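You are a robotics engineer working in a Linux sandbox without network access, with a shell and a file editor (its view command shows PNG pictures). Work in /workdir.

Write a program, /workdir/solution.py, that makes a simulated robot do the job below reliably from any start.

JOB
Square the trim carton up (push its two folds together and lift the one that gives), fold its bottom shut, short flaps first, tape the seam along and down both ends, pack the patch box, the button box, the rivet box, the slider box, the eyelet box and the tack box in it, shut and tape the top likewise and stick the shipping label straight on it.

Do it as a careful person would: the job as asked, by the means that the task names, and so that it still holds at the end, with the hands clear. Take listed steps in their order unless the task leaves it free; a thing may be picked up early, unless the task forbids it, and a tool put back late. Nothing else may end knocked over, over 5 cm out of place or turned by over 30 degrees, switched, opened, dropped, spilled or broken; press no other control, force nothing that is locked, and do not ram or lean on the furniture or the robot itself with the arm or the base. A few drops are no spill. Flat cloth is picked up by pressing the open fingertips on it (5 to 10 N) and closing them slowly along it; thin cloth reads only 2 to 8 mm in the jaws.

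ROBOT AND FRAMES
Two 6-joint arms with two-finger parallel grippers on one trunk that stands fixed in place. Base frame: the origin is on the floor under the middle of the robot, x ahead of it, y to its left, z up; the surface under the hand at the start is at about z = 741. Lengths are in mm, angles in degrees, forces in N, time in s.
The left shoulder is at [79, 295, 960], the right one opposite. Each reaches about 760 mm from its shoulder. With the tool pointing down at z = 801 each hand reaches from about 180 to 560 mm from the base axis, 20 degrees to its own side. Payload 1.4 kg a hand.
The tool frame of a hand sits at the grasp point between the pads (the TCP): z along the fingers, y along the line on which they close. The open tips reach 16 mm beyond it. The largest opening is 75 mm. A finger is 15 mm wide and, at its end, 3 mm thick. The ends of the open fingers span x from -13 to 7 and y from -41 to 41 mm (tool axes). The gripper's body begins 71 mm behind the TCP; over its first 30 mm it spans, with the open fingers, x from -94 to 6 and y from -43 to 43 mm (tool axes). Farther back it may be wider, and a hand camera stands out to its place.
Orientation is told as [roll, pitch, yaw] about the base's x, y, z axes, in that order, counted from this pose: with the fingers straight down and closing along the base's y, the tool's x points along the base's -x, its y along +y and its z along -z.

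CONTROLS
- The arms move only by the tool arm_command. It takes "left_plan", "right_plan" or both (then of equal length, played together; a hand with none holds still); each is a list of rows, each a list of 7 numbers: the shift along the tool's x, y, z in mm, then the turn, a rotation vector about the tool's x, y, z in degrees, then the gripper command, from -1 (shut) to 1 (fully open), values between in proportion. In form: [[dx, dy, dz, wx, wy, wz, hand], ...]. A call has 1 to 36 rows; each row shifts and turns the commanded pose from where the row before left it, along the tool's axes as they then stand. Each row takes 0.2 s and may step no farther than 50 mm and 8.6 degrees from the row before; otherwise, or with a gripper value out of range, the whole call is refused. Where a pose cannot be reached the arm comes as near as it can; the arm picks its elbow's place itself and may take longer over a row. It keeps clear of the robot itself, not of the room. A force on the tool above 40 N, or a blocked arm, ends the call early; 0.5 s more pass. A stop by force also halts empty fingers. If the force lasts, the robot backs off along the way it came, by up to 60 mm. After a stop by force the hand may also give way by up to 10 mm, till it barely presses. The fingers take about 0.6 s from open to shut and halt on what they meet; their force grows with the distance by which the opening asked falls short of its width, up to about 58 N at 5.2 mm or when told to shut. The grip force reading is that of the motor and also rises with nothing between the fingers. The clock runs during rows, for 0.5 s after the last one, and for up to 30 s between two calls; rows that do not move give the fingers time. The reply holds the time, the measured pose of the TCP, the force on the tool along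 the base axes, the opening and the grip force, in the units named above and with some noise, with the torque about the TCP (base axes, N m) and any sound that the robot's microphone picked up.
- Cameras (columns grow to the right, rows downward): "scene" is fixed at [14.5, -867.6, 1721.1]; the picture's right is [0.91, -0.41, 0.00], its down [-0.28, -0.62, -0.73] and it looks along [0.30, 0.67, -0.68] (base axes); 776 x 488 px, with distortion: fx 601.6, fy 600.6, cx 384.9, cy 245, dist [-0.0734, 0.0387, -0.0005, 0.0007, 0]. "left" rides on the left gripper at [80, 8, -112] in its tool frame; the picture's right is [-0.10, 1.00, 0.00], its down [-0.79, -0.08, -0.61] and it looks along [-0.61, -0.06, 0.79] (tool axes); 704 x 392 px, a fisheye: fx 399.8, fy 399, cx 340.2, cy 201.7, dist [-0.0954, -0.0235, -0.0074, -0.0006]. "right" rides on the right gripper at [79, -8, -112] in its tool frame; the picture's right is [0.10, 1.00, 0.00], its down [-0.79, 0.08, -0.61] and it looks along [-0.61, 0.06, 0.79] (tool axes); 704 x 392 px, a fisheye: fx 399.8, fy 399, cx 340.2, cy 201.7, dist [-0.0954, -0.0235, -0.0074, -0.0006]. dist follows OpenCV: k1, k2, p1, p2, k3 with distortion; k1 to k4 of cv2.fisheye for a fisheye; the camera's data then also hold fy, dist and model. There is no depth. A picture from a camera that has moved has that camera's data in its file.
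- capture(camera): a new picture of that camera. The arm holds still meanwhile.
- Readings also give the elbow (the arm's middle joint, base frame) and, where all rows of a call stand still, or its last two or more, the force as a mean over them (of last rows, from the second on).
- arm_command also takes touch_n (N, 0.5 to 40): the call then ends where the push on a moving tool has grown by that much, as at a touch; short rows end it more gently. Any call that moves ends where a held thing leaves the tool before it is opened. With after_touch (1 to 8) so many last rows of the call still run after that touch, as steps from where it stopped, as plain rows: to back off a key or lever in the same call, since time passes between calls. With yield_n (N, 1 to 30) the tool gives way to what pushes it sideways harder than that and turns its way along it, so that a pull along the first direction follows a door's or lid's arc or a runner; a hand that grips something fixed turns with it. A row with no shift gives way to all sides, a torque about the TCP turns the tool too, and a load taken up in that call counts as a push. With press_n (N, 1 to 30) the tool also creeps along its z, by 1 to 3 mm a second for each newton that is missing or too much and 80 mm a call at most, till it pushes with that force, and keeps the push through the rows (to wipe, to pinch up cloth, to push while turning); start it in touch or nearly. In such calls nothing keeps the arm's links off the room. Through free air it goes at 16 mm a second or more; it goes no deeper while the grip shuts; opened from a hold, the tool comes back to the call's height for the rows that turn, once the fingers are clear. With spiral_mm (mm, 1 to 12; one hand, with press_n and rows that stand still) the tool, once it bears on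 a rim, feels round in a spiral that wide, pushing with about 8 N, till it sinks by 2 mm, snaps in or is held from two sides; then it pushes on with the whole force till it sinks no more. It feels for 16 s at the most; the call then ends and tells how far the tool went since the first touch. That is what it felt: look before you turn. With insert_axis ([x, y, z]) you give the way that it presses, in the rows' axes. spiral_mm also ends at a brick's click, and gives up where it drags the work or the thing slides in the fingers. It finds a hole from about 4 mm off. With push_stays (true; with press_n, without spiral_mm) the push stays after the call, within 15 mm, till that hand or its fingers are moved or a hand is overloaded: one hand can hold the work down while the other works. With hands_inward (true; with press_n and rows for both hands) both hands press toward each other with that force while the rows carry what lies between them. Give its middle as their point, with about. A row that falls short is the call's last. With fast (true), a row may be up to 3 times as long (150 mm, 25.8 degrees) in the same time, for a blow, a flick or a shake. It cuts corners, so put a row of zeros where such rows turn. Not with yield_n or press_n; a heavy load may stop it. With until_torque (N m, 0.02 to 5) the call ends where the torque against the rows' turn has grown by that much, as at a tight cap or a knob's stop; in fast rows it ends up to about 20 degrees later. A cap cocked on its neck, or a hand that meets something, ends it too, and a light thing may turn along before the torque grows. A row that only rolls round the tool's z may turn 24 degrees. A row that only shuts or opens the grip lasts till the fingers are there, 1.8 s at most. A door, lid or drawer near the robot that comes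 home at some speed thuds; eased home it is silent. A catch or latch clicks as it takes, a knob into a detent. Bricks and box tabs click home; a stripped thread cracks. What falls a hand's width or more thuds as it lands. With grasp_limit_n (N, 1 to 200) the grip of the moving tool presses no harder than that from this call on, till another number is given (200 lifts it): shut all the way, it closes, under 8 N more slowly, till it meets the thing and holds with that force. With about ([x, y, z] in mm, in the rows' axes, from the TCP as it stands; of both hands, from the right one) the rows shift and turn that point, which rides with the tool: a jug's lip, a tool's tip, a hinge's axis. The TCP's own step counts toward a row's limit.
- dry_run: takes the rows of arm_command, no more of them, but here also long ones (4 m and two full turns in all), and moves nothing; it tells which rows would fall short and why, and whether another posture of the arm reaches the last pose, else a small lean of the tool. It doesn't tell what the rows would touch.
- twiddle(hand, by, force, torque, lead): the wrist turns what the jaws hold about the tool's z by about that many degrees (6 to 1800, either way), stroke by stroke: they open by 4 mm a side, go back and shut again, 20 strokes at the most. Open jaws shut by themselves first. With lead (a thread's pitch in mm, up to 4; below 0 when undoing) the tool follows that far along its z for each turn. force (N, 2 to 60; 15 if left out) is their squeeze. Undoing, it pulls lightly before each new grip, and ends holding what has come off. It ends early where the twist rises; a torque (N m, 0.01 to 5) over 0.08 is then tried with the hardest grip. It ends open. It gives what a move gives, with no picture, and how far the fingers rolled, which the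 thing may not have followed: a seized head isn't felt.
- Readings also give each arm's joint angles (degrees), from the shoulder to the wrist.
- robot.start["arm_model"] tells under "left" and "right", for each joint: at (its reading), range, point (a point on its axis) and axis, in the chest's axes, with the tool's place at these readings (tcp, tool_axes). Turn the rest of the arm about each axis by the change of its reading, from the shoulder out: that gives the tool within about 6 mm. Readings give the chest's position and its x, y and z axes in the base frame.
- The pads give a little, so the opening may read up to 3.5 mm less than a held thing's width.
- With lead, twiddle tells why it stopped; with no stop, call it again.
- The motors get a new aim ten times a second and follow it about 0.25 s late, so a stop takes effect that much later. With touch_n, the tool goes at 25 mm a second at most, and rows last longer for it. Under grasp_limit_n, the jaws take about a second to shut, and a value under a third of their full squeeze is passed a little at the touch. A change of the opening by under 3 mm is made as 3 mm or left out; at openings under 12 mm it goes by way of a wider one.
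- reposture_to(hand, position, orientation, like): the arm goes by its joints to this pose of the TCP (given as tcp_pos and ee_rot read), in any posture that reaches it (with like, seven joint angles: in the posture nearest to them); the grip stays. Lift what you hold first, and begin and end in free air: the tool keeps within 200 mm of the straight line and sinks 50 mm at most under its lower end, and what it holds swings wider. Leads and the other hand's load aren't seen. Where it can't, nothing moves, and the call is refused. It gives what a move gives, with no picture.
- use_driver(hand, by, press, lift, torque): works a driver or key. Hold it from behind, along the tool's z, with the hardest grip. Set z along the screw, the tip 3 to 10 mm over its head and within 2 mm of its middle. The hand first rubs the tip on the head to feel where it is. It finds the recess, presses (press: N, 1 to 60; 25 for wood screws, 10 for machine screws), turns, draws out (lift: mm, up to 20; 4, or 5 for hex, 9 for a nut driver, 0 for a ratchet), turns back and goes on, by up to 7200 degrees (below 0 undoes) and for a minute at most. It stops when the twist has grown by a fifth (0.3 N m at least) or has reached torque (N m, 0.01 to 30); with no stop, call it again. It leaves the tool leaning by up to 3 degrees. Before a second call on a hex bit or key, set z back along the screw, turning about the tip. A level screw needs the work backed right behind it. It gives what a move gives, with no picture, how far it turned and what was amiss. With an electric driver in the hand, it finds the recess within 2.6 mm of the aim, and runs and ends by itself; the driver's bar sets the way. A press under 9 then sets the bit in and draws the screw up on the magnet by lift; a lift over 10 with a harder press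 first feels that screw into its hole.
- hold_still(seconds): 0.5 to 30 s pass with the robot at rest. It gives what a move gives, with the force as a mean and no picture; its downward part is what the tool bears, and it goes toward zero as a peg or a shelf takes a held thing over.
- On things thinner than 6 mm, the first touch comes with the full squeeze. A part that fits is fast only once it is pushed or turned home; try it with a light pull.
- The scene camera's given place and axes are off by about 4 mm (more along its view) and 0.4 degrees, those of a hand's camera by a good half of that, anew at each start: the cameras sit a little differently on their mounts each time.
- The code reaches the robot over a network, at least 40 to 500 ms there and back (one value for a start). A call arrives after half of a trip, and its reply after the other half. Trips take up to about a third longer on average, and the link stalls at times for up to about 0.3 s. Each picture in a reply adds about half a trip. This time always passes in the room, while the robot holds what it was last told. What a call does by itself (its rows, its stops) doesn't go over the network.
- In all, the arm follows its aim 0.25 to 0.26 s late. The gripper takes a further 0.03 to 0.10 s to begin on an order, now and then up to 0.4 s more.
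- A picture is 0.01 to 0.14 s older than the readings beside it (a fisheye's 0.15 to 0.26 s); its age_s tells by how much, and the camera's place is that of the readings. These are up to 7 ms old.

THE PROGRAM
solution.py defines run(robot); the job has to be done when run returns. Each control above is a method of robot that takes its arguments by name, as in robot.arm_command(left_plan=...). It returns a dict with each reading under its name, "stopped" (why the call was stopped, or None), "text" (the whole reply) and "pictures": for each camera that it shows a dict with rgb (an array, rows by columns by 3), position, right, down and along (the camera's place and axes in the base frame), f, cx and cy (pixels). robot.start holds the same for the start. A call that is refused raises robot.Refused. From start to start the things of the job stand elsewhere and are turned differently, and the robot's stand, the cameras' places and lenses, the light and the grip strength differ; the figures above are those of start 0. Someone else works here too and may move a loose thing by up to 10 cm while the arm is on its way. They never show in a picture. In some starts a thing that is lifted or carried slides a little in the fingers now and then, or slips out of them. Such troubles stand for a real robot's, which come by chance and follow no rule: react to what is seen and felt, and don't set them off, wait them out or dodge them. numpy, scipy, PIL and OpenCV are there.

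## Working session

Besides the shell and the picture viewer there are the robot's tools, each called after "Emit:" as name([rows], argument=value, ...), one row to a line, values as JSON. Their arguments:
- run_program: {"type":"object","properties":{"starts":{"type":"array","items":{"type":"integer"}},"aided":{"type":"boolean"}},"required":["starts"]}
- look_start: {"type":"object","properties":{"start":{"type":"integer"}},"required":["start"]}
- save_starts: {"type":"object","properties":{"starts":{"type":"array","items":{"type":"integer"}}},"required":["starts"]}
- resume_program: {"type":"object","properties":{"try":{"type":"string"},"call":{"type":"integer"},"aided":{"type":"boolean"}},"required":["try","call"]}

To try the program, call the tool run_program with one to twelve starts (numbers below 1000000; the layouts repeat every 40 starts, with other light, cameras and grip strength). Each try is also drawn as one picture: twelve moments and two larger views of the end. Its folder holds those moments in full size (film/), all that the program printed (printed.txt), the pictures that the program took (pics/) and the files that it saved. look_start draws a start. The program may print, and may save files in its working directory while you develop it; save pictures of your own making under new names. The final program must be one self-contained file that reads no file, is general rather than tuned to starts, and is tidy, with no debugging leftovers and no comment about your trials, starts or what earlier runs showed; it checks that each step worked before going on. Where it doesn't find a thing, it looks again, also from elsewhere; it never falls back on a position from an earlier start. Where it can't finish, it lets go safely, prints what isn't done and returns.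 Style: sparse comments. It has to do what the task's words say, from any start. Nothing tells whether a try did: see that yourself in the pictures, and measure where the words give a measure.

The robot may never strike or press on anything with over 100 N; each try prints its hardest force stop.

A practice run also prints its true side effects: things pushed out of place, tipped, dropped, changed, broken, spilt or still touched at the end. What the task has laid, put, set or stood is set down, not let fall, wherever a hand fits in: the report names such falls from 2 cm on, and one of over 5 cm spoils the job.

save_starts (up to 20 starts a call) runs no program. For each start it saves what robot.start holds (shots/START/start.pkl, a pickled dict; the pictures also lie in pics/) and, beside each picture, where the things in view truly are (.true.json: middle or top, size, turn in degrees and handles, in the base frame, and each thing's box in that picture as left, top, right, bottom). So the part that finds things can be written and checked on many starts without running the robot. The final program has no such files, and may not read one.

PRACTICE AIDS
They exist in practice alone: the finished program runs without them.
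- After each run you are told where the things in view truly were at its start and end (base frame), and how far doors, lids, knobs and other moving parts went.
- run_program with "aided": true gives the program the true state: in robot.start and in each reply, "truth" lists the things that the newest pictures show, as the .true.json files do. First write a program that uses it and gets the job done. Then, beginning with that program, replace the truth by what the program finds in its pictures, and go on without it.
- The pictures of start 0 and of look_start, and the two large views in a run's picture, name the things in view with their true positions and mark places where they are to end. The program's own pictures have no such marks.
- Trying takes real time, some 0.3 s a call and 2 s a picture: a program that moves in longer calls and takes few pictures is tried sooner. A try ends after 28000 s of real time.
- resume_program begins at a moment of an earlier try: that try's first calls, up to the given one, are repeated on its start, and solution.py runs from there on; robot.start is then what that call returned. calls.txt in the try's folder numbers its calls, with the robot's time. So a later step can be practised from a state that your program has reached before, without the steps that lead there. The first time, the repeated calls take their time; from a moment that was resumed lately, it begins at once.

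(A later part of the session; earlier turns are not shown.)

```bash
cd /workdir && N=14 ./sm.sh 096
```

```text
-- 096_start20: == 20 press the label down: call 883, t=1724 (real 57)
  STOP #151 stopped in row 1 (right hand): the held thing left the tool
#264 TROUBLE the tape does not hold along the seam and down both ends tape:1921 sup 6,29,29,29
#672 TROUBLE the tape does not hold along the seam and down both ends tape:1921 sup 1,36,36,36
#739 TROUBLE the tape does not hold along the seam and down both ends tape:1921 sup 5,37,35,35
-- 096_start21: == 20 press the label down: call 901, t=1714 (real 52)
#88 nudge left (55, 225) from [688.3 -36.2] to [643.6 -41.1] room 15
#96 nudge left (55, 225) from [671.8 -40.3] to [631.3 -20.7] room 16
#103 nudge left (55, 225) from [671.7 -38.4] to [631.1 -18.9] room 16
#110 nudge left (55, 225) from [672.6 -40.1] to [632.  -20.6] room 16
#117 nudge left (55, 225) from [672.6 -38.3] to [632.  -18.9] room 16
#124 nudge left (55, 225) from [672.  -37.3] to [631.4 -17.9] room 16
#131 nudge left (55, 225) from [672.1 -38.9] to [631.5 -19.4] room 16
#138 nudge left (55, 225) from [672.5 -36.1] to [631.9 -16.8] room 16
#144 nudge left (55, 225) from [672.5 -36.8] to [631.9 -17.4] room 16
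#151 nudge left (55, 240) from [671.9 -36.2] to [646.4   0.9] room 27
#158 nudge left (55, 240) from [673.5 -28.1] to [647.5   8.6] room 26
#169 TROUBLE the eyelet box is not where it was make_room>clear_work_area>free>shift_one>pick>grasp>see_box:1954
#195 TROUBLE the eyelet box is not where it was make_room>clear_work_area>shift_one>pick>grasp>see_box:1954
#221 TROUBLE the eyelet box is not where it was make_room>clear_work_area>shift_one>pick>grasp>see_box:1954
-- 096_start22: == 19 lay the label on: call 715, t=1386 (real 123)
  STOP #216 stopped in row 3 (right hand): the held thing left the tool
#408 nudge left (-28, 0) from [215.5 429.8] to [255.9 410.1] room 13
  STOP #538 stopped in row 3 (right hand): the held thing left the tool
#734 TROUBLE the label does not lie straight on the carton press_label:2284
#755 TROUBLE the label does not lie straight on the carton press_label:2284
#776 TROUBLE the label does not lie straight on the carton press_label:2284
#798 TROUBLE the label does not lie straight on the carton press_label:2284
#820 TROUBLE the label does not lie straight on the carton press_label:2284
#842 TROUBLE the label does not lie straight on the carton press_label:2284
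#864 TROUBLE the label does not lie straight on the carton press_label:2284
FAILED #864 press the label down: the label does not lie straight on the carton
-- 096_start48: == 8 turn the carton over: call 339, t=759 (real 91)
#357 TROUBLE the patch box is not where it was pack>pick>grasp>see_box:1954
#377 TROUBLE the patch box cannot be reached pack:2170
#380 TROUBLE the patch box cannot be reached pack:2170
#383 TROUBLE the patch box cannot be reached pack:2170
#386 TROUBLE the patch box cannot be reached pack:2170
#389 TROUBLE the patch box cannot be reached pack:2170
#392 TROUBLE the patch box cannot be reached pack:2170
FAILED #392 pack the patch box: the patch box cannot be reached
-- 096_start51: == 20 press the label down: call 689, t=1310 (real 56)
  STOP #181 stopped in row 1 (right hand): the held thing left the tool
#416 TROUBLE the eyelet box is not where it was pack>pick>grasp>see_box:1954
  STOP #495 stopped in row 4 (right hand): the held thing left the tool
-- 096_start54: == 20 press the label down: call 694, t=1491 (real 52)
  KEY #596 heard rip, snap, rip
  KEY #597 heard snap, rip
-- 096_start57: == 20 press the label down: call 727, t=1561 (real 57)
  STOP #250 stopped in row 5 (right hand): the held thing left the tool
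#250 TROUBLE a held thing slipped out of the fingers tape>take_gun>go>play:387
  KEY #625 heard rip, snap, rip
-- 096_start62: == 20 press the label down: call 714, t=1356 (real 65)
  STOP #207 stopped in row 2 (right hand): the held thing left the tool
#394 nudge left (-28, 15) from [214.7 429.5] to [259.6 432.8] room 17
-- 096_start66: == 20 press the label down: call 762, t=1523 (real 55)
  STOP #103 stopped in row 7 (right hand): the held thing left the tool
#103 TROUBLE a held thing slipped out of the fingers make_room>clear_work_area>shift_one>travel>play:387
  STOP #134 stopped in row 5 (left hand): the held thing left the tool
#134 TROUBLE a held thing slipped out of the fingers make_room>clear_work_area>shift_one>travel>play:387
-- 096_start69: == 20 press the label down: call 696, t=1513 (real 61)
  KEY #574 heard snap, rip
  KEY #595 heard rip, snap, rip
```

```bash
cd /workdir && ls && cat src/i_label.py && cat src/z_run.py
```

```text
allmock.sh
base.py
bot0.py
c1.py
c2.py
c3.py
c4.py
c5.py
c6.py
c7.py
c8.py
c9.py
crop.py
dev.py
dev2.py
devlib.py
final.py
geo.py
h1.py
h2.py
k10.py
k11.py
k12.py
k13.py
k14.py
k15.py
k16.py
k17.py
k18.py
k19.py
k20.py
k21.py
k22.py
k23.py
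k24.py
k25.py
k26.py
k27.py
k28.py
k29.py
k9.py
last.sh
lastpic.sh
lg.sh
mk.py
mont.py
old
pics
r1.py
report.sh
runs
shots
sm.sh
solution.py
src
start0
stubs.py
t1.py
t2.py
t3.py
tmp
vw.py
    # ------------------------------------------------------------ the label

    def take_label(self):
        """Peels the label off the feeder; returns how far the fingers are turned from its short side."""
        arms = self.arms

        def way(side):
            return [label_grip(self.label, side, 25, off, up) for off, up in ((45, 10), (25, 0), (0, 0), (6, 14), (30, 50))]

        arms.room["feeder"] = feeder_blocks(self.label)[:1]
        arms.jaws("right", opening(28))
        side = arms.easiest("right", [(side, way(side)) for side in (0, 10, 20, -10, -20, 30, -30)], 14)[1]
        if side is None:
            raise Failed("the label is out of reach")
        arms.travel(right=way(side)[0], still=2)
        view = arms.picture("right")
        label = fit_label(view, self.label, feeder=True)
        note("label", keep=("label", [view], self.label), found=label)
        if label is None:
            arms.room["feeder"] = feeder_blocks(self.label)
            self.label = self.look_for("label", partial(find_label, table=self.table), "right")
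            raise Failed("the label is not where it was")
        self.label = label
        arms.reach("right", way(side)[1], 3)
        arms.reach("right", way(side)[2], 2)
        for grip in (opening(16), opening(10), opening(4)):
            arms.jaws("right", grip)
        arms.jaws("right", SHUT, grasp_limit_n=200)
        arms.go(right=way(side)[3:], step=6)
        return side

    def label_spot(self):
        """Across a long flap, clear of its edge."""
        carton = self.carton
        return carton.top() + carton.across * 40, np.column_stack([-carton.seam, -carton.across, EZ])

    def fingertip(self, label, u, v, up, force=0):
        """The command that puts the shut left hand over a point of the label."""
        at = (label[0] + label[1] @ V(u, v, 0) - self.carton.top()) @ self.carton.R
        pose, tip = fingertips_astride(self.carton, at[0], 0, up, -at[1])
        return self.arms.bend("left", pose, -EZ * force, tip)

    def see_label(self):
        spot = self.label_spot()
        self.arms.travel(left=back(self.fingertip(spot, -9, 0, 0), 75), grip=SHUT, still=2)
        view = self.arms.picture("left")
        label = fit_label(view, spot)
        note("label", keep=("label", [view], spot), found=label)
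        return label

    def lay_label(self):
        """The right hand lays the label on the carton, and slips out from under it while the left holds it down."""
        self.bring((420, 0), upright(-15))
        arms, spot = self.arms, self.label_spot()
        if self.label_tried and self.see_label():
            return
        side, self.label_tried = self.take_label(), True
        arms.travel(right=label_grip(spot, side, 35, -6, 50))
        arms.reach("right", label_grip(spot, side, 35, -6, 28), 3)
        arms.go(right=[label_grip(spot, side, 35, -5, 14), arms.bend("right", label_grip(spot, side, 35, -2, 3), -EZ * 3, TIP)], step=4)
        finger = partial(self.fingertip, self.see_label() or spot, -9, 0)
        arms.reach("left", finger(14), 2)
        arms.go(left=[finger(0, 7)] * 3, step=4)
        arms.go(right=(*label_grip(spot, side, 35, -2, 6), opening(6)), rows=4)
        arms.go(right=[label_grip(spot, side, 35, off, up) for off, up in ((12, 7), (30, 10))], step=4)
        arms.go(right=label_grip(spot, side, 35, 60, 60), left=finger(14), step=12)
        arms.go(left=back(finger(0), 75))
        if not self.see_label():
            raise Failed("the label is not on the carton")

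    def press_label(self):
        arms, label = self.arms, self.see_label()
        if label:
            finger = partial(self.fingertip, label)
            arms.reach("left", finger(-13, 0, 14), 2)
            for v in (0, 15, 30, -15, -30):
                arms.go(left=[finger(u, v, *how) for u in (-13, 0, 13) for how in ((12,), (0, 6), (0, 6), (12,))], step=9)
            arms.go(left=back(finger(0, 0, 12), 60))
            label = self.see_label()
        self.watch()
        if not label or abs(label[1][:, 0] @ self.carton.across) > sin(10):
            raise Failed("the label does not lie straight on the carton")


def steps(job):
    def shut(end):
        return [("fold the short %s flaps" % end, job.fold_short_flaps), ("fold the long %s flaps" % end, job.fold_long_flaps),
                ("tape the %s" % end, job.tape)]

    return [("look the table over", job.survey), ("make room for the carton", job.make_room), ("square the carton up", job.square_up),
            ("stand it bottom up", job.stand_on_its_top), ("get the tape gun ready", job.ready_gun), *shut("bottom"),
            ("turn the carton over", job.turn_over), *(("pack the %s" % name, partial(job.pack, name)) for name in BOXES), *shut("top"),
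            ("put the tape gun back", job.return_gun), ("lay the label on", job.lay_label), ("press the label down", job.press_label)]


def carry_out(job, step, tries=7):
    """Returns what went wrong last, if the step did not work in the end."""
    trouble = None
    for _ in range(tries):
        try:
            if trouble:
                job.recover()
            step()
            return None
        except Exception as error:
            trouble = str(error)
            note("TROUBLE", error=error)
    return trouble


def run(robot):
    job = Job(robot)
    todo = steps(job)
    for k, (what, step) in enumerate(todo):
        trouble = carry_out(job, step)
        if trouble:
            with suppress(Failed, robot.Refused):
                job.let_go()
                job.arms.travel(left=WATCH[0], right=WATCH[0], grip=OPEN)
            print("Could not %s: %s." % (what, trouble))
            print("Not done: %s." % ", ".join(what for what, _ in todo[k:]))
            return
    print("The carton is packed, taped and labelled.")
```

```bash
cd /workdir && cat src/h_boxes.py
```

```text
    # ------------------------------------------------------------ the boxes

    def mind_boxes(self, but=None):
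        self.arms.room["boxes"] = [box for name, box in self.boxes.items() if name != but]

    def look_for_box(self, name, views=()):
        """A box that left the fingers over the open carton and is nowhere on the table has fallen in."""
        room, is_open = self.arms.room, self.carton and self.carton.end[2] > 0.5
        others = room["leaflet"] + room["feeder"] + [(centre, R, half + 35) for centre, R, half in room["gun"]]
        others += [self.carton.body(), *self.carton.panels()] if is_open else []

        def find(pictures):
            return find_box(pictures, name, self.table, others, tipped=not views) or self.lost_over_carton and len(pictures) > len(SEARCH)

        self.boxes.pop(name, None)
        self.mind_boxes()
        box = self.look_for(name, find, "left", views)
        note("%s found" % name, found=box)
        if isinstance(box, tuple):
            self.boxes[name] = box
        self.lost_over_carton = False
        self.mind_boxes()

    def see_box(self, s, name, guess, others=()):
        """Takes over where a box lies, from close by, and also some others if they show well."""
        view = self.arms.picture(s)
        box = fit_box(view, name, guess)
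        note(name, keep=("box", [view], name, guess), found=box)
        if box is None:
            raise Failed("the %s is not where it was" % name)
        self.boxes[name] = on_table(box)
        for other in others:
            if showing([view], self.boxes[other][0], faces(box)):
                seen = fit_box(view, other, self.boxes[other], 0.45)
                if seen and (seen[2] == self.boxes[other][2]).all():
                    self.boxes[other] = on_table(seen)
                note(other, found=self.boxes[other])
        return box

    def grasp(self, s, name, how):
        """Shuts a hand on a box; returns the box's pose in the hand."""
        arms, box, self.handled = self.arms, self.boxes[name], name
        self.mind_boxes()
        self.park(OTHER[s])
        arms.travel(grip=OPEN, still=2, **{s: back(box_grip(box, *how), 85)})
        for others, ahead in ((self.neighbours([name]), 30), ((), 0)):
            guess, box = box, self.see_box(s, name, box, others)
            self.mind_boxes(name)
            pose = box_grip(box, *how)
            with arms.supposing(OPEN, "table"):
                room = arms.ease(s, [pose, back(pose, 30)])
            if room < 0 or (box[2] != guess[2]).any() or norm((box[0] - guess[0])[:2]) > 10 + ahead / 2:
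                self.handled = None
                raise Failed("the %s lies otherwise than planned for" % name)
            arms.reach(s, back(pose, ahead), 3 if ahead else 1, 15 + ahead / 6)
        arms.jaws(s, SHUT, grasp_limit_n=14)
        width = arms.jaws(s, SHUT)
        if not -5 < width - 2 * box[2][how[0]] < 3 + abs(how[3]) / 3:
            raise Failed("the %s is not in the fingers" % name)
        centre, R = in_hand(arms.pose(s), box[0], box[1])
        arms.holds[s], self.taken_at[s] = width - abs(how[3]) / 3, pose
        note("grasped %s %s w %.1f" % (name, how, width))
        return centre * V(1, 0, 1), R

    def pick(self, s, name, how):
        arms, held, half = self.arms, self.grasp(s, name, how), self.boxes[name][2]
        arms.load[s] = np.array([[*held[0] + held[1] @ ((half - 14) * V(i, j, -1)), 16] for i in (1, -1) for j in (1, -1)])
        arms.go(step=20, **{s: arms.first_in_reach(s, raised(arms.cmd[s], 50), back(raised(arms.cmd[s], 30), 25), back(arms.cmd[s], 60))})
        return held

    def leave_box(self, s, name, goal):
        arms = self.arms
        arms.release(s)
        arms.jaws(s, OPEN)
        arms.go(**{s: [back(arms.cmd[s], 70)] * 3})
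        self.see_box(s, name, goal)
        self.mind_boxes()
        self.handled = None

    def packing_grip(self, box):
        return self.arms.easiest("left", [(how, approach(box_grip(box, *how))) for how in ((1, 1, 0, 0, -10), (1, -1, 0, 0, -10))])

    def free_grips(self, box):
        """The hands and grips that have room around a box, the surest first."""
        grips = [(axis, flip, lean, twist) for twist in (0, 15, -15, 30, -30) for lean in (0, 15, 25, 35, 42, 50)
                 for axis in (1, 0) for flip in (1, -1) if axis or not twist or box[2][0] < 30]
        grips.sort(key=lambda how: 2 * (how[0] == 0 and box[2][0] > 30) + (how[2] > 45))
        return ((s, how) for s in SIDES for how in grips if self.arms.ease(s, approach(box_grip(box, *how)), 5) > 6)

    def has_room(self, box):
        room = self.arms.room
        return self.table.holds(footprint([box])) and distance(footprint([box]), room["boxes"] + room["carton"] + room["leaflet"]) > 8

    def rolling_grip(self, box):
        """The room, and the best hand and grip, for rolling a box that has tipped over back onto a broad side."""
        options = [(-99, None)]
        for s, flip, lean in itertools.product(SIDES, (1, -1), (40, 50, 30)):
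            way, goal = box_roll(box, flip, lean)
            if self.has_room(goal):
                options.append((self.arms.ease(s, [back(way[0], 85), *way, back(way[-1], 70)], 0), (s, flip, lean)))
        return max(options, key=lambda option: option[0])

    def next_grip(self, box):
        return self.rolling_grip(box) if is_tipped(box) else self.packing_grip(box)

    def lay_flat(self, name, s, flip, lean):
        self.grasp(s, name, (0, flip, lean, 0))
        way, goal = box_roll(self.boxes[name], flip, lean)
        self.arms.go(step=10, **{s: way[1:]})
        self.leave_box(s, name, goal)

    def plan_nudge(self, box):
        """The hand, its slant and the shift that drag a box to where it can be gripped; or None."""
        arms = self.arms
        slants = [(lean * sign, spin) for lean in (55, 42, 65, 28) for sign in (1, -1) for spin in range(0, 360, 15)]
        for far, aside in itertools.product((45, 75, 105), (0, 30, -30, 60, -60, 90, -90, 135, -135)):
            way = rz(aside) @ unit(V(420, 330, 0) - box[0] * V(1, 1, 0))
            nearly, goal = ((box[0] + way * length, *box[1:]) for length in (far - 15, far))
            with arms.supposing(OPEN):
                helps = self.has_room(goal) and any(self.free_grips(nearly))
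            for s in SIDES if helps else ():
                with arms.supposing(SHUT):
                    room, how = arms.easiest(s, ((how, box_nudge(box, *how) + box_nudge(goal, *how)) for how in slants), 15)
                if room > 6:
                    note("nudge %s %s from %s to %s room %.0f" % (s, how, box[0][:2], goal[0][:2], room))
                    return s, how, way * far
        return None

    def nudge(self, name):
        """Drags a box that no hand can grip; tells whether there is room for that."""
        arms, guess = self.arms, self.boxes[name]
        self.mind_boxes(name)
        plan = self.plan_nudge(guess)
        if not plan:
            return False
        (s, how, shift), self.handled = plan, name
        self.mind_boxes()
        self.park(OTHER[s])
        arms.travel(grip=SHUT, still=4, **{s: box_nudge(guess, *how)[2]})
        box = self.see_box(s, name, guess)
        if norm((box[0] - guess[0])[:2]) < 15:
            goal = box[0] + shift, *box[1:]
            start, end = box_nudge(box, *how), box_nudge(goal, *how)
            arms.reach(s, start[1], 2)
            arms.go(step=6, **{s: [arms.bend(s, pose, unit(shift) * pull - EZ * 5, TIP) for pose, pull in ((start[0], 0), (end[0], 2))]})
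            arms.go(step=12, **{s: end[1:] + end[2:] * 2})
            self.see_box(s, name, goal)
        self.mind_boxes()
        self.handled = None
        return True

    def intrusion(self, spot):
        """How far a spot lies inside the area that the work on the carton takes."""
        return max(0, np.interp(spot[0], (520, 660), (self.work_edge, 190)) - spot[1])

    def plan_shift(self, name):
        """The hand, grip and goal that move a box out of the work area and to where it can be packed, as far as may be; or None."""
        arms, box = self.arms, self.boxes[name]
        self.mind_boxes(name)
        others = np.array([b[0][:2] for b in arms.room["boxes"]] + [(0, 0)])
        grid = [V(x, y) for x in range(270, 641, 20) for y in range(100, 561, 20) if x > self.table.near + 45 and y < self.table.left - 28]

        def elbow_room(spot):
            return np.linalg.norm(others - spot, axis=1).min()

        def merit(spot):
            far = norm(spot - V(60, 300))
            return min(elbow_room(spot), 100) - abs(far - 370) / 6 - max(far - 485, 0) - abs(spot[1] - 380) / 20

        def options(s, how, spot):
            goals = (box_at(box, spot, yaw) for yaw in range(0, 360, 15))
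            goals = [goal for goal in goals if apart([goal], arms.room["boxes"]) > 12 and self.has_room(goal)]
            rooms = [arms.ease(s, approach(box_grip(goal, *how), 70), 7) for goal in goals]
            return [(min(room, self.next_grip(goal)[0]), (s, how, goal)) for room, goal in zip(rooms, goals) if room > 8]

        grid = sorted((p for p in grid if norm(p - box[0][:2]) > 30 and elbow_room(p) > 60), key=merit, reverse=True)
        grips = list(itertools.islice(self.free_grips(box), 5))
        if grips and grips[0][0] == "left":
            depths = [0, *range(20, int(self.intrusion(box[0])) - 29, 20)]
            tiers = [[p for p in grid if depth - 20 < self.intrusion(p) <= depth] for depth in depths]
        else:
            tiers = [[p for p in grid if norm(p - V(60, -300)) < 660]]
        for spots in tiers:
            plans = []
            for (s, how), spot in itertools.product(grips, spots[:40]):
                plans += options(s, how, spot) if s == grips[0][0] else []
                if any(room > 8 for room, _ in plans):
                    break
            if plans:
                return best(plans)
        return None

    def shift_one(self, names):
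        """Moves the first of these boxes that can be moved; tells whether there was one."""
        for name in names:
            with self.arms.supposing(OPEN):
                plan = self.plan_shift(name)
            if plan:
                s, how, goal = plan
                note("shift %s %s %s from %s to %s" % (name, s, how, self.boxes[name][0][:2], goal[0][:2]))
                pose = holding(self.pick(s, name, how), *goal[:2])
                self.arms.travel(**{s: raised(pose, 50)})
                self.arms.reach(s, raised(pose, -2), step=20)
                self.leave_box(s, name, goal)
                return True
        return False

    def neighbours(self, names):
        return [other for other, box in self.boxes.items() if other not in names
                and min(norm(box[0] - self.boxes[name][0]) for name in names) < 150]

    def free(self, names):
        """Moves one of these boxes, or else one that is in their way; tells whether it could."""
        return self.shift_one(names) or any(map(self.nudge, names)) or self.shift_one(self.neighbours(names))

    def clear_work_area(self, move, depth):
        for _ in range(14):
            names = sorted((name for name, box in self.boxes.items() if self.intrusion(box[0]) > depth), key=lambda name: self.boxes[name][0][0])
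            if not names or not move(names):
                break
        self.mind_boxes()

    def make_room(self):
        self.work_edge = max(300, self.squaring_place("boxes").centre[1] + 380)
        self.clear_work_area(self.shift_one, 5)
        self.centre_flat_carton()
        self.clear_work_area(self.free, 45)
        self.clear_work_area(self.shift_one, 5)

    def pack(self, name):
        self.settle((392, 35), -15, 16, 5)
        self.work_edge = 240
        for _ in range(8):
            if name not in self.boxes:
                return
            self.mind_boxes(name)
            with self.arms.supposing(OPEN):
                room, how = self.next_grip(self.boxes[name])
            if room < 6:
                if not self.free([name]):
                    break
            elif is_tipped(self.boxes[name]):
                self.lay_flat(name, *how)
            else:
                self.put_in(name, self.pick("left", name, how))
        raise Failed("the %s cannot be reached" % name)

    def put_in(self, name, held):
        arms, carton = self.arms, self.carton
        side, height, roll = SLOTS[name]
        half, out = BOXES[name] / 2, np.sign(side)
        floor = V(*carton.centre[:2], TABLE + 4)

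        def over_slot(up):
            tilt, R = turn(carton.seam, roll * out), carton.R
            R = R @ rz(180) if holding(held, floor, R)[1][:, 0] @ carton.seam < 0 else R
            return holding(held, floor + EZ * (height + up) + carton.across * side + tilt @ (carton.across * out * half[1] + EZ * half[2]), tilt @ R)

        way = [(floor + EZ * z - carton.seam * (10 + 100 * tip) + carton.across * 6,
                axes(-EZ - (carton.seam + carton.across * 0.6) * tip, carton.seam)) for z, tip in ((240, 0.25), (160, 0), (85 + height * 0.9, 0))]
        arms.travel(left=way[0])
        arms.go(left=way[1:], step=25)
        arms.reach("left", over_slot(40), 3, tolerance=2)
        arms.reach("left", over_slot(-1))
        arms.release("left")
        arms.jaws("left", opening(2 * half[1] + 7))
        arms.reach("left", back(over_slot(0), 28))
        arms.go(left=way[:0:-1], step=25)
        view = arms.picture("left")
        note("packed", self, keep=("packed", [view], name, carton))
        arms.go(left=way[0])
        if not in_carton([view], name, carton):
            raise Failed("the %s is not in the carton" % name)
        del self.boxes[name]
        self.handled = None
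        if not self.boxes:
            self.watch()
```

```bash
cd /workdir && W=170 ./lg.sh 096 22 "== 19" | cut -c1-220 | head -60; echo ------; W=170 ./lg.sh 096 62 "== 19" | cut -c1-220 | head -30
```

```text
== 19 lay the label on: call 715, t=1386 (real 123)
#717 label 379,15,846 -93 e 0,0,0 2.3 tilt 0 sup 41,100,100
#731 label 380,16,846 -93 e -1,1,0 1.6 tilt 0 sup 41,100,100
#734 watch C 418,-4,794 yaw -14 up 0,0,100 sh 95 fl 90,95,90,97|90,105,90,106 e -2,-3,1 0.5 sh 3 fl 0,1,0,2 sup 31,-6,83
#734 TROUBLE the label does not lie straight on the carton press_label:2284
#737 watch C 419,-2,794 yaw -14 up 0,0,100 sh 94 fl 90,95,90,97|90,105,90,106 e -1,-2,1 0.3 sh 2 fl 0,1,0,2 sup 31,-7,85
#739 label 380,15,846 -93 e 0,1,0 1.6 tilt 0 sup 44,100,100
#752 label 380,15,846 -93 e 0,1,0 1.6 tilt 0 sup 44,100,100
#755 watch C 418,-2,794 yaw -14 up 0,0,100 sh 94 fl 90,95,90,97|90,105,90,106 e -2,-1,1 0.4 sh 2 fl 0,1,0,2 sup 31,-7,85
#755 TROUBLE the label does not lie straight on the carton press_label:2284
#758 watch C 418,-3,794 yaw -14 up 0,0,100 sh 95 fl 90,95,90,97|90,105,90,106 e -2,-2,1 0.4 sh 3 fl 0,1,0,2 sup 31,-7,84
#760 label 380,15,846 -93 e -1,1,0 1.7 tilt 0 sup 45,100,100
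#773 label 380,15,846 -93 e -1,1,0 1.7 tilt 0 sup 44,100,100
#776 watch C 419,-2,794 yaw -14 up 0,0,100 sh 94 fl 90,95,90,97|90,105,90,106 e -1,-1,1 0.4 sh 2 fl 0,1,0,2 sup 31,-7,85
#776 TROUBLE the label does not lie straight on the carton press_label:2284
#779 watch C 419,-2,794 yaw -14 up 0,0,100 sh 94 fl 90,95,90,97|90,105,90,106 e -1,-1,1 0.6 sh 2 fl 0,1,0,2 sup 30,-7,85
#781 label 380,15,846 -93 e -1,0,0 1.8 tilt 0 sup 44,100,100
#795 label 379,15,846 -93 e 0,0,0 1.8 tilt 0 sup 44,100,100
#798 watch C 419,-1,794 yaw -14 up 0,0,100 sh 94 fl 90,95,90,97|90,105,90,106 e -1,-1,1 0.3 sh 2 fl 0,1,0,2 sup 30,-7,85
#798 TROUBLE the label does not lie straight on the carton press_label:2284
#801 watch C 419,-1,794 yaw -14 up 0,0,100 sh 94 fl 90,95,90,97|90,105,90,106 e -2,-1,1 0.4 sh 2 fl 0,1,0,2 sup 30,-7,85
#803 label 379,15,846 -93 e 0,0,0 2.3 tilt 0 sup 44,100,100
#817 label 380,15,846 -93 e 0,1,0 1.7 tilt 0 sup 44,100,100
#820 watch C 419,-2,794 yaw -14 up 0,0,100 sh 94 fl 90,95,90,97|90,105,90,106 e -1,-1,1 0.4 sh 2 fl 0,1,0,2 sup 31,-7,85
#820 TROUBLE the label does not lie straight on the carton press_label:2284
#823 watch C 419,-2,794 yaw -14 up 0,0,100 sh 94 fl 90,95,90,97|90,105,90,106 e -1,-1,1 0.4 sh 2 fl 0,1,0,2 sup 30,-7,85
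#825 label 379,15,846 -93 e 0,0,0 1.7 tilt 0 sup 45,100,100
#839 label 379,16,846 -93 e -1,0,0 1.7 tilt 0 sup 44,100,100
#842 watch C 419,-2,794 yaw -14 up 0,0,100 sh 94 fl 90,95,90,97|90,105,90,106 e -1,-1,1 0.4 sh 2 fl 0,1,0,2 sup 31,-7,85
#842 TROUBLE the label does not lie straight on the carton press_label:2284
#845 watch C 419,-2,794 yaw -14 up 0,0,100 sh 94 fl 90,95,90,97|90,105,90,106 e -1,-1,1 0.4 sh 2 fl 0,1,0,2 sup 31,-7,85
#847 label 380,15,846 -93 e 0,1,0 2.3 tilt 0 sup 43,100,100
#861 label 380,15,846 -93 e 0,1,0 1.7 tilt 0 sup 44,100,100
#864 watch C 419,-1,794 yaw -14 up 0,0,100 sh 94 fl 90,95,90,97|90,105,90,106 e -1,-1,1 0.3 sh 2 fl 0,1,0,2 sup 31,-7,85
#864 TROUBLE the label does not lie straight on the carton press_label:2284
FAILED #864 press the label down: the label does not lie straight on the carton
------
== 19 lay the label on: call 696, t=1301 (real 115)
#698 label 382,15,846 -103 e 0,-1,0 2.0 tilt 0 sup 42,100,100
#711 label 383,15,846 -103 e 0,0,0 2.0 tilt 0 sup 42,100,100
#714 watch C 421,1,794 yaw -14 up 0,0,100 sh 94 fl 90,95,90,98|90,106,90,106 e -2,-1,1 0.3 sh 2 fl 0,0,0,2 sup 32,-6,83
== 20 press the label down: call 714, t=1356 (real 65)
```

```bash
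cd /workdir && cat src/e_grips.py
```

```text
# ---------------------------------------------------------------- how the hands meet the things

PAD = V(-3, 0, 8)


def box_grip(box, axis, flip, lean=0, twist=0, off=0):
    """The jaws close along the box's length (axis 0) or width (axis 1)."""
    centre, R, half = box
    side = np.cross(R[:, 2], turn(R[:, 2], twist) @ R[:, axis] * flip)
    H = axes(-R[:, 2] * cos(lean) - side * sin(lean), side)
    return centre + R[:, 2] * (half[2] - 9) + side * off - H @ PAD, H


def box_roll(box, flip, lean):
    """A grip, then its way, that rolls a tipped box over its far edge onto a broad side; and where the box ends."""
    centre, R, half = box
    (p, H), side = box_grip(box, 0, flip, lean), np.cross(EZ, R[:, 0] * flip)
    edge = centre - side * half[1] - EZ * half[2]
    way = [(edge + EZ * angle / 20 + T @ (p - edge), T @ H) for angle in (0, 21, 42, 62) for T in [turn(np.cross(side, EZ), angle)]]
    flat = block(edge - side * half[2] + EZ * half[1], half[[0, 2, 1]], R)
    return way, flat if half[0] > half[2] else block(flat[0], half[[2, 0, 1]], R @ rz(90))


def box_nudge(box, lean, spin):
    """The pose with the flank of the shut fingertips on a box, as nothing else of them grips it; then the way off it."""
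    R = rz(spin) @ turn(EX, lean) @ R_DOWN
    pose = box[0] + EZ * box[2][2] - R @ TIP, R
    return [pose, raised(pose, 30), back(raised(pose, 30), 60)]


def approach(pose, by=85, lift=50):
    return [pose, back(pose, by), raised(pose, lift)]


def holding(held, centre, R):
    """The hand's pose that brings a thing, given in the hand's frame, to a place."""
    H = R @ held[1].T
    return centre - H @ held[0], H


def in_hand(hand, centre, R):
    return hand[1].T @ (centre - hand[0]), hand[1].T @ R


def gun_grip(gun, flip):
    """Flip 1 has the camera over the handle's end; flip -1, the grip for taping, has it over the roll."""
    origin, G = gun
    tilt = 25 if flip > 0 else 20
    fingers, closing = V(sin(tilt), 0, -cos(tilt)), EY * flip
    return origin + G @ V(-35, 0, -6), G @ np.column_stack([np.cross(closing, fingers), closing, fingers])


def gun_spheres(held):
    S = np.array([(x, 0, 0, 15) for x in range(-125, 0, 24)] + [(169, -24, z, 12) for z in (-17, 0, 17)]
                 + [(61 + 30 * cos(t), 32 + 30 * sin(t), z, 22) for t in range(0, 360, 60) for z in (-9, 9)]
                 + [(125, -10, z, 14) for z in (-16, 16)], float)
    return np.column_stack([S[:, :3] @ held[1].T + held[0], S[:, 3]])


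def label_grip(label, side, pitch, off=0, up=0):
    """One finger over the label's free edge and one under it."""
    centre, R = label
    ahead = rz(side) @ -R[:, 0]
    H = axes(ahead * cos(pitch) - EZ * sin(pitch), np.cross(EZ, ahead))
    return centre + R @ V(9 + off, 0.3 * side, up) - H @ TIP, H


def nip(carton):
    """A grip on the long flap that stands up on the robot's left."""
    return carton.hinge(2)[0] + carton.seam * 40 + EZ * 62, axes(-EZ * cos(40) - carton.seam * sin(40), carton.seam)


def fingertip_on_flap(carton, i, angle, radius, lean, gap, tilt, off=0):
    """The pose, and the point of the inner fingertip, that lie on flap i folded in by angle."""
    crease, out = carton.hinge(i)
    near = np.cross(EZ, out) * -np.sign(np.cross(EZ, out)[0])
    fingers, inward = -out * sin(lean) - EZ * cos(lean), -out * cos(lean) + EZ * sin(lean)
    R = axes(fingers * cos(tilt) - near * sin(tilt), near * cos(tilt) + fingers * sin(tilt))
    tip = V(7, (gap / 2 + 1) * np.sign(R[:, 1] @ inward), 16)
    at = crease + (EZ * cos(angle) - out * sin(angle)) * radius + (out * cos(angle) + EZ * sin(angle)) * (BOARD + off)
    return (at - R @ tip, R, opening(abs(gap))), tip


def fingertips_astride(carton, along, gap, up=0, aside=0):
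    """The pose, and the point between the fingertips, with one finger on either side of the seam."""
    R = axes(-EZ * cos(35) - carton.seam * sin(35), carton.seam)
    tip = V(7, 0, 16)
    return (carton.top() + carton.seam * along + EZ * up - carton.across * aside - R @ tip, R, opening(gap)), tip


class Squaring:
    """Fingertip poses about the lying carton, measured from the crease that stays on the table."""
    FLANK, PUSHER, PRESSER = V(-3, 6.5, -2), V(-3, -37.5, 16), V(-3, 38.5, 16)
    # Angle of the rising wall, and roll and pitch of the finger that leads it.
    ARC = ((20, 18, 0), (32, 14, 0), (45, 7, 0), (60, 0, -5), (75, -8, -10), (90, -16, -17), (102, -24, -23), (112, -28, -28))

    def __init__(self, carton, pitch=0):
        self.right, self.far, self.pitch = -carton.seam, -carton.end, pitch
        self.pivot = V(*carton.centre[:2], TABLE + 1) + self.right * (LONG - SHORT * cos(carton.shear))

    def butt(self, tip):
        """Takes the carton to lie against the left fingertip."""
        self.pivot = self.pivot + self.right * ((tip - self.pivot) @ self.right + 2 * LONG + 4)

    def finger(self, u, h, roll, pitch=0, point=TIP, grip=SHUT):
        R = turn(self.far, roll) @ axes(-EZ, -self.far) @ turn(EY, pitch)
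        return (self.pivot + self.right * u + EZ * h - R @ point, R, grip), point

    def left_fold(self, off=0, h=1):
        return self.finger(-2 * LONG - 4 - off, h, -52)

    def right_fold(self, off, h=1):
        return self.finger(2 * SHORT + off, h - 10 * sin(self.pitch), np.interp(h, (5, 30), (36, 22)), self.pitch)

    def arc(self, angle, roll, pitch, off=0):
        return self.finger((2 * SHORT + 2) * cos(angle) + off, (2 * SHORT + 2) * sin(angle) + 2, roll, min(pitch, self.pitch), self.FLANK)

    def astride(self, angle, point=PUSHER, off=0, up=0):
        """The open right hand over the risen fold: one finger behind its wall, the other on top."""
        u = 171 * cos(angle) + 3 * sin(angle) - 26 * min(0.4, cos(angle) / sin(angle))
        return self.finger(u + off, 170 * sin(angle) - 18 + up, 22, 0, self.PUSHER, OPEN)[0], point

    def on_top(self, s, near, pitch, h=8):
        (p, *rest), point = self.finger(-190 if s == "left" else 90, h, -20 * SIGN[s], pitch)
        return (p - self.far * near, *rest), point

    def key_poses(self, s):
        if s == "left":
            return [pose for pose, _ in (self.left_fold(14), self.left_fold(14, 45), self.left_fold(120, 70))]
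        return [pose for pose, _ in (self.right_fold(20), self.right_fold(20, 45), *(self.arc(*row) for row in self.ARC[1::2]),
                                     *map(self.astride, (60, 90, 135)))]


class Clamp:
    """The carton held between the shut fingertips of both hands, by its end walls (axis 0) or long walls (axis 1)."""
    LEAN = 38

    def __init__(self, carton, axis, place, R):
        self.start, self.axis = carton, axis
        spin = rotvec(R @ carton.R.T)
        self.way = [carton.rested(carton.centre[:2] * (1 - f) + V(*place) * f, from_rotvec(spin * f) @ carton.R, 17)
                    for f in np.linspace(0, 1, 10)] + [carton.rested(place, R, -8)]
        centres, _, halves = zip(*carton.panels())
        self.hub = carton.R.T @ (np.average(centres, 0, [h[0] * h[1] for h in halves]) - carton.centre) + 12 * R[2]

    def hand(self, s, carton, camera, pitch, off=0):
        """The pose, the way out of the wall and the touching point."""
        out = self.start.R[:, self.axis] * np.sign(self.start.R[1, self.axis]) * SIGN[s]
        along = unit(np.cross(out * SIGN[s], EZ)) * sin(pitch) - EZ * cos(pitch)
        out, along = (carton.R @ self.start.R.T @ v for v in (out, along))
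        H = axes(along * cos(self.LEAN) - out * sin(self.LEAN), np.cross(along, out) * SIGN[s] * camera)
        tip = TIP + EY * 3 * np.sign(-H[:, 1] @ out)
        at = carton.centre + carton.R @ self.hub + out * ((LONG, SHORT)[self.axis] + BOARD + off)
        return (at - H @ tip, H, SHUT), out, tip

    def options(self, s):
        stages = [(self.start, 35), (self.start, 0), *((c, 0) for c in self.way[1::2] + self.way[-1:]), (self.way[-1], 35)]
        for how in ((camera, pitch) for camera in (-1, 1) for pitch in range(80, -51, -5)):
            yield how, [self.hand(s, carton, *how, off)[0] for carton, off in stages]


class Taping:
    """Commands for the gun's roller and the left fingertips, measured from the middle of the carton's top."""

    def __init__(self, arms, carton, held):
        self.arms, self.carton, self.held = arms, carton, held
        self.roller, self.top, self.trim, self.cut = held[0] + held[1] @ ROLLER, carton.top(), np.zeros(3), False

    def astride(self, along, gap, up=0, aside=0, force=0):
        pose, tip = fingertips_astride(self.carton, along, gap, up, aside)
        return self.arms.bend("left", pose, -EZ * force, tip)

    def beside(self, force, off=0):
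        pose, tip = fingertip_on_flap(self.carton, 0, 90, 34, 35, 0, 30, off)
        return self.arms.bend("left", pose, -EZ * force, tip)

    def gun(self, along, up, lean, push=0, lift=0):
        seam = self.carton.seam
        ahead, roll_side = -EZ * cos(lean) - seam * sin(lean), EZ * sin(lean) - seam * cos(lean)
        G = np.column_stack([ahead, roll_side, np.cross(ahead, roll_side)])
        at = self.top + seam * along + EZ * up + self.trim
        return self.arms.bend("right", holding(self.held, at - G @ ROLLER, G), seam * push + EZ * lift, self.roller)

    def place(self):
        """How far the roller has got along the seam, across it and up."""
        return (self.arms.point("right", self.roller) - self.top) @ self.carton.R

    def roll(self, *rows, level=False):
        """Leads the roller on, making up for its sideways drift, and with level also for its height."""
        for row in rows:
            with suppress(HeldBack):
                self.arms.go(right=self.gun(*row), step=8)
            self.cut |= "snap" in str(self.arms.last.get("heard"))
            _, across, up = self.place()
            self.trim -= 0.6 * (self.carton.across * across + EZ * (up - row[1]) * level)
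            note("roll %s" % (row,), REC.job, roller=self.roller)
```

```bash
cd /workdir && W=170 ./lg.sh 096 22 "== 18" "== 19" | cut -c1-220 | head -30; echo ------; W=170 ./lg.sh 096 62 "== 18" "== 19" | cut -c1-220 | head -30; echo; for r in 088 090 092 094 096; do for d in runs/${r}_start*; do echo -n "$d: "; grep -a " label " $d/log.txt | awk '{print $3,$4}' | head -5 | tr '\n' '|'; grep -a "watch" $d/log.txt | tail -1 | awk '{print $5,$6}'; done; done
```

```text
== 18 put the tape gun back: call 671, t=1295 (real 24)
#671 clamp [24. 18.] ((-1, 50), (-1, -25))
#674 carry | l 484,24,819 F -7,-5,3 | r 359,-116,813 F 7,8,1
#675 carry | l 506,36,817 F -8,-7,-2 | r 354,-75,811 F 9,8,-3
#679 watch C 427,-22,794 yaw 34 up 0,0,100 sh 93 fl 90,95,90,97|90,105,90,106 e -1,1,1 0.0 sh 0 fl 0,1,0,2 sup 41,0,71
#679 clamp [26. 21.] ((-1, 5), (-1, 25))
#682 carry | l 395,112,817 F 1,-7,4 | r 448,-140,813 F -2,8,3
#683 carry | l 453,127,813 F -2,-10,-2 | r 397,-127,808 F 6,14,-7
#687 watch C 419,-2,794 yaw -14 up 0,0,100 sh 94 fl 90,95,90,97|90,105,90,106 e -1,-2,1 0.4 sh 2 fl 0,1,0,2 sup 34,0,85
#690 label 441,-307,816 -179 e 1,1,1 0.8 tilt 0 sup 44,99,45
#706 label NONE sup 3,-55,88
#715 label 380,16,846 -93 e -1,1,0 1.6 tilt 0 sup 41,100,100
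== 19 lay the label on: call 715, t=1386 (real 123)
------
== 18 put the tape gun back: call 653, t=1216 (real 20)
#653 clamp [24. 19.] ((-1, 50), (-1, -30))
#656 carry | l 481,27,818 F -6,-6,2 | r 356,-114,812 F 7,8,2
#657 carry | l 503,38,816 F -7,-7,-2 | r 353,-76,810 F 8,8,-2
#661 watch C 425,-24,794 yaw 35 up 0,0,100 sh 93 fl 90,95,90,98|90,106,90,106 e -1,0,1 -0.3 sh 0 fl 0,0,0,2 sup 41,0,69
#661 clamp [22. 21.] ((-1, 5), (-1, 25))
#664 carry | l 392,114,819 F 2,-8,3 | r 448,-137,815 F -2,7,3
#665 carry | l 456,130,817 F -2,-11,-3 | r 398,-124,810 F 6,14,-7
#669 watch C 422,0,794 yaw -15 up 0,0,100 sh 93 fl 90,95,90,98|90,106,90,106 e -1,-2,1 0.3 sh 1 fl 0,0,0,2 sup 34,0,84
#672 label 442,-307,815 179 e 0,1,0 -0.7 tilt 0 sup 44,99,45
#687 label NONE sup 7,-46,100
#696 label 383,15,846 -103 e 0,0,0 2.1 tilt 0 sup 42,100,100
== 19 lay the label on: call 696, t=1301 (real 115)

runs/088_start0: 156 e|615,-337,814 157|375,10,846 -103|376,12,846 -100|lay the|yaw -13
runs/088_start1: 179 e|564,-270,816 178|379,21,846 -102|379,19,846 -102|lay the|yaw -14
runs/088_start11: -178 e|446,-402,816 -178|379,11,846 -102|380,13,846 -100|lay the|yaw -13
runs/088_start15: -169 e|549,-513,811 -170|NONE sup|376,7,846 -103|lay the|yaw -14
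runs/088_start2: 176 e|yaw -14
runs/088_start3: -155 e|645,-461,812 -154|381,20,846 -101|380,19,846 -101|lay the|yaw -13
runs/088_start4: -168 e|yaw -15
runs/088_start5: -174 e|581,-309,815 -172|375,11,846 -103|375,10,846 -103|lay the|yaw -14
runs/088_start6: -178 e|520,-462,817 -179|379,19,846 -103|380,19,846 -103|lay the|yaw -14
runs/088_start7: -175 e|519,-415,816 -173|377,13,846 -104|377,12,846 -104|lay the|yaw -13
runs/090_start10: -172 e|534,-415,814 -172|377,11,846 -104|375,9,846 -103|lay the|yaw -14
runs/090_start12: 176 e|yaw 57
runs/090_start13: 173 e|559,-305,814 174|377,16,846 -104|377,15,846 -102|lay the|yaw -14
runs/090_start14: -180 e|452,-465,818 -178|379,15,846 -103|380,15,846 -103|lay the|yaw -14
runs/090_start18: -172 e|516,-361,815 -170|374,14,846 -104|373,12,846 -104|lay the|yaw -14
runs/090_start2: 176 e|538,-353,816 178|374,11,846 -102|374,11,846 -103|lay the|yaw -13
runs/090_start4: -169 e|528,-513,816 -171|379,15,846 -101|377,13,846 -101|lay the|yaw -14
runs/090_start57: 151 e|668,-461,813 153|377,10,846 -103|376,9,846 -103|lay the|yaw -13
runs/090_start8: 180 e|yaw 3
runs/090_start9: 154 e|571,-296,811 155|384,13,846 -102|383,14,846 -100|lay the|yaw -12
runs/092_start20: -170 e|yaw 52
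runs/092_start21: -174 e|yaw -15
runs/092_start22: runs/092_start23: -179 e|543,-406,812 -179|378,8,846 -102|378,8,846 -102|lay the|yaw -14
runs/092_start24: 174 e|489,-453,815 177|374,12,846 -104|374,11,846 -104|lay the|yaw -14
runs/092_start25: -174 e|545,-317,815 -172|378,7,846 -102|377,6,846 -103|lay the|yaw -15
runs/092_start26: 155 e|yaw 55
runs/092_start27: 177 e|528,-457,815 178|375,12,846 -105|374,10,846 -104|lay the|yaw -14
runs/092_start28: 179 e|503,-414,813 -179|376,5,846 -103|376,5,846 -102|lay the|yaw -13
runs/092_start29: -145 e|yaw 59
runs/094_start20: -171 e|yaw -15
runs/094_start21: -175 e|yaw -15
runs/094_start22: -180 e|yaw -10
runs/094_start26: 155 e|565,-332,817 156|377,15,846 -104|377,19,846 -101|lay the|yaw -15
runs/094_start29: -145 e|645,-554,812 -142|651,-556,810 -140|374,8,846 -103|373,7,846 -103|yaw -16
runs/094_start41: 179 e|566,-272,815 176|374,17,846 -102|373,15,846 -101|lay the|yaw -14
runs/094_start43: -154 e|648,-461,812 -154|381,23,846 -103|381,21,846 -101|lay the|yaw -14
runs/094_start45: -174 e|582,-310,813 -173|374,10,846 -101|374,10,846 -101|lay the|yaw -12
runs/094_start55: -168 e|544,-513,813 -169|376,15,846 -103|376,13,846 -103|lay the|yaw -15
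runs/094_start56: -177 e|484,-463,816 -177|379,14,846 -103|379,11,846 -102|lay the|yaw -13
runs/096_start20: -170 e|609,-308,810 -172|378,10,846 -100|377,9,846 -100|lay the|yaw -12
runs/096_start21: -174 e|593,-417,812 -173|377,19,846 -103|376,17,846 -102|lay the|yaw -14
runs/096_start22: 180 e|441,-307,816 -179|NONE sup|380,16,846 -93|lay the|yaw -14
runs/096_start48: -180 e|yaw -15
runs/096_start51: -178 e|445,-407,816 -178|377,13,846 -103|378,14,846 -102|lay the|yaw -14
runs/096_start54: -179 e|448,-465,819 -178|382,20,846 -103|380,20,846 -105|lay the|yaw -16
runs/096_start57: 151 e|668,-458,814 151|376,17,846 -103|375,15,846 -103|lay the|yaw -14
runs/096_start62: 180 e|442,-307,815 179|NONE sup|383,15,846 -103|lay the|yaw -14
runs/096_start66: 155 e|566,-333,816 156|377,10,846 -105|378,14,846 -102|lay the|yaw -15
runs/096_start69: -143 e|647,-557,812 -140|371,9,846 -99|369,12,846 -105|lay the|yaw -14
```

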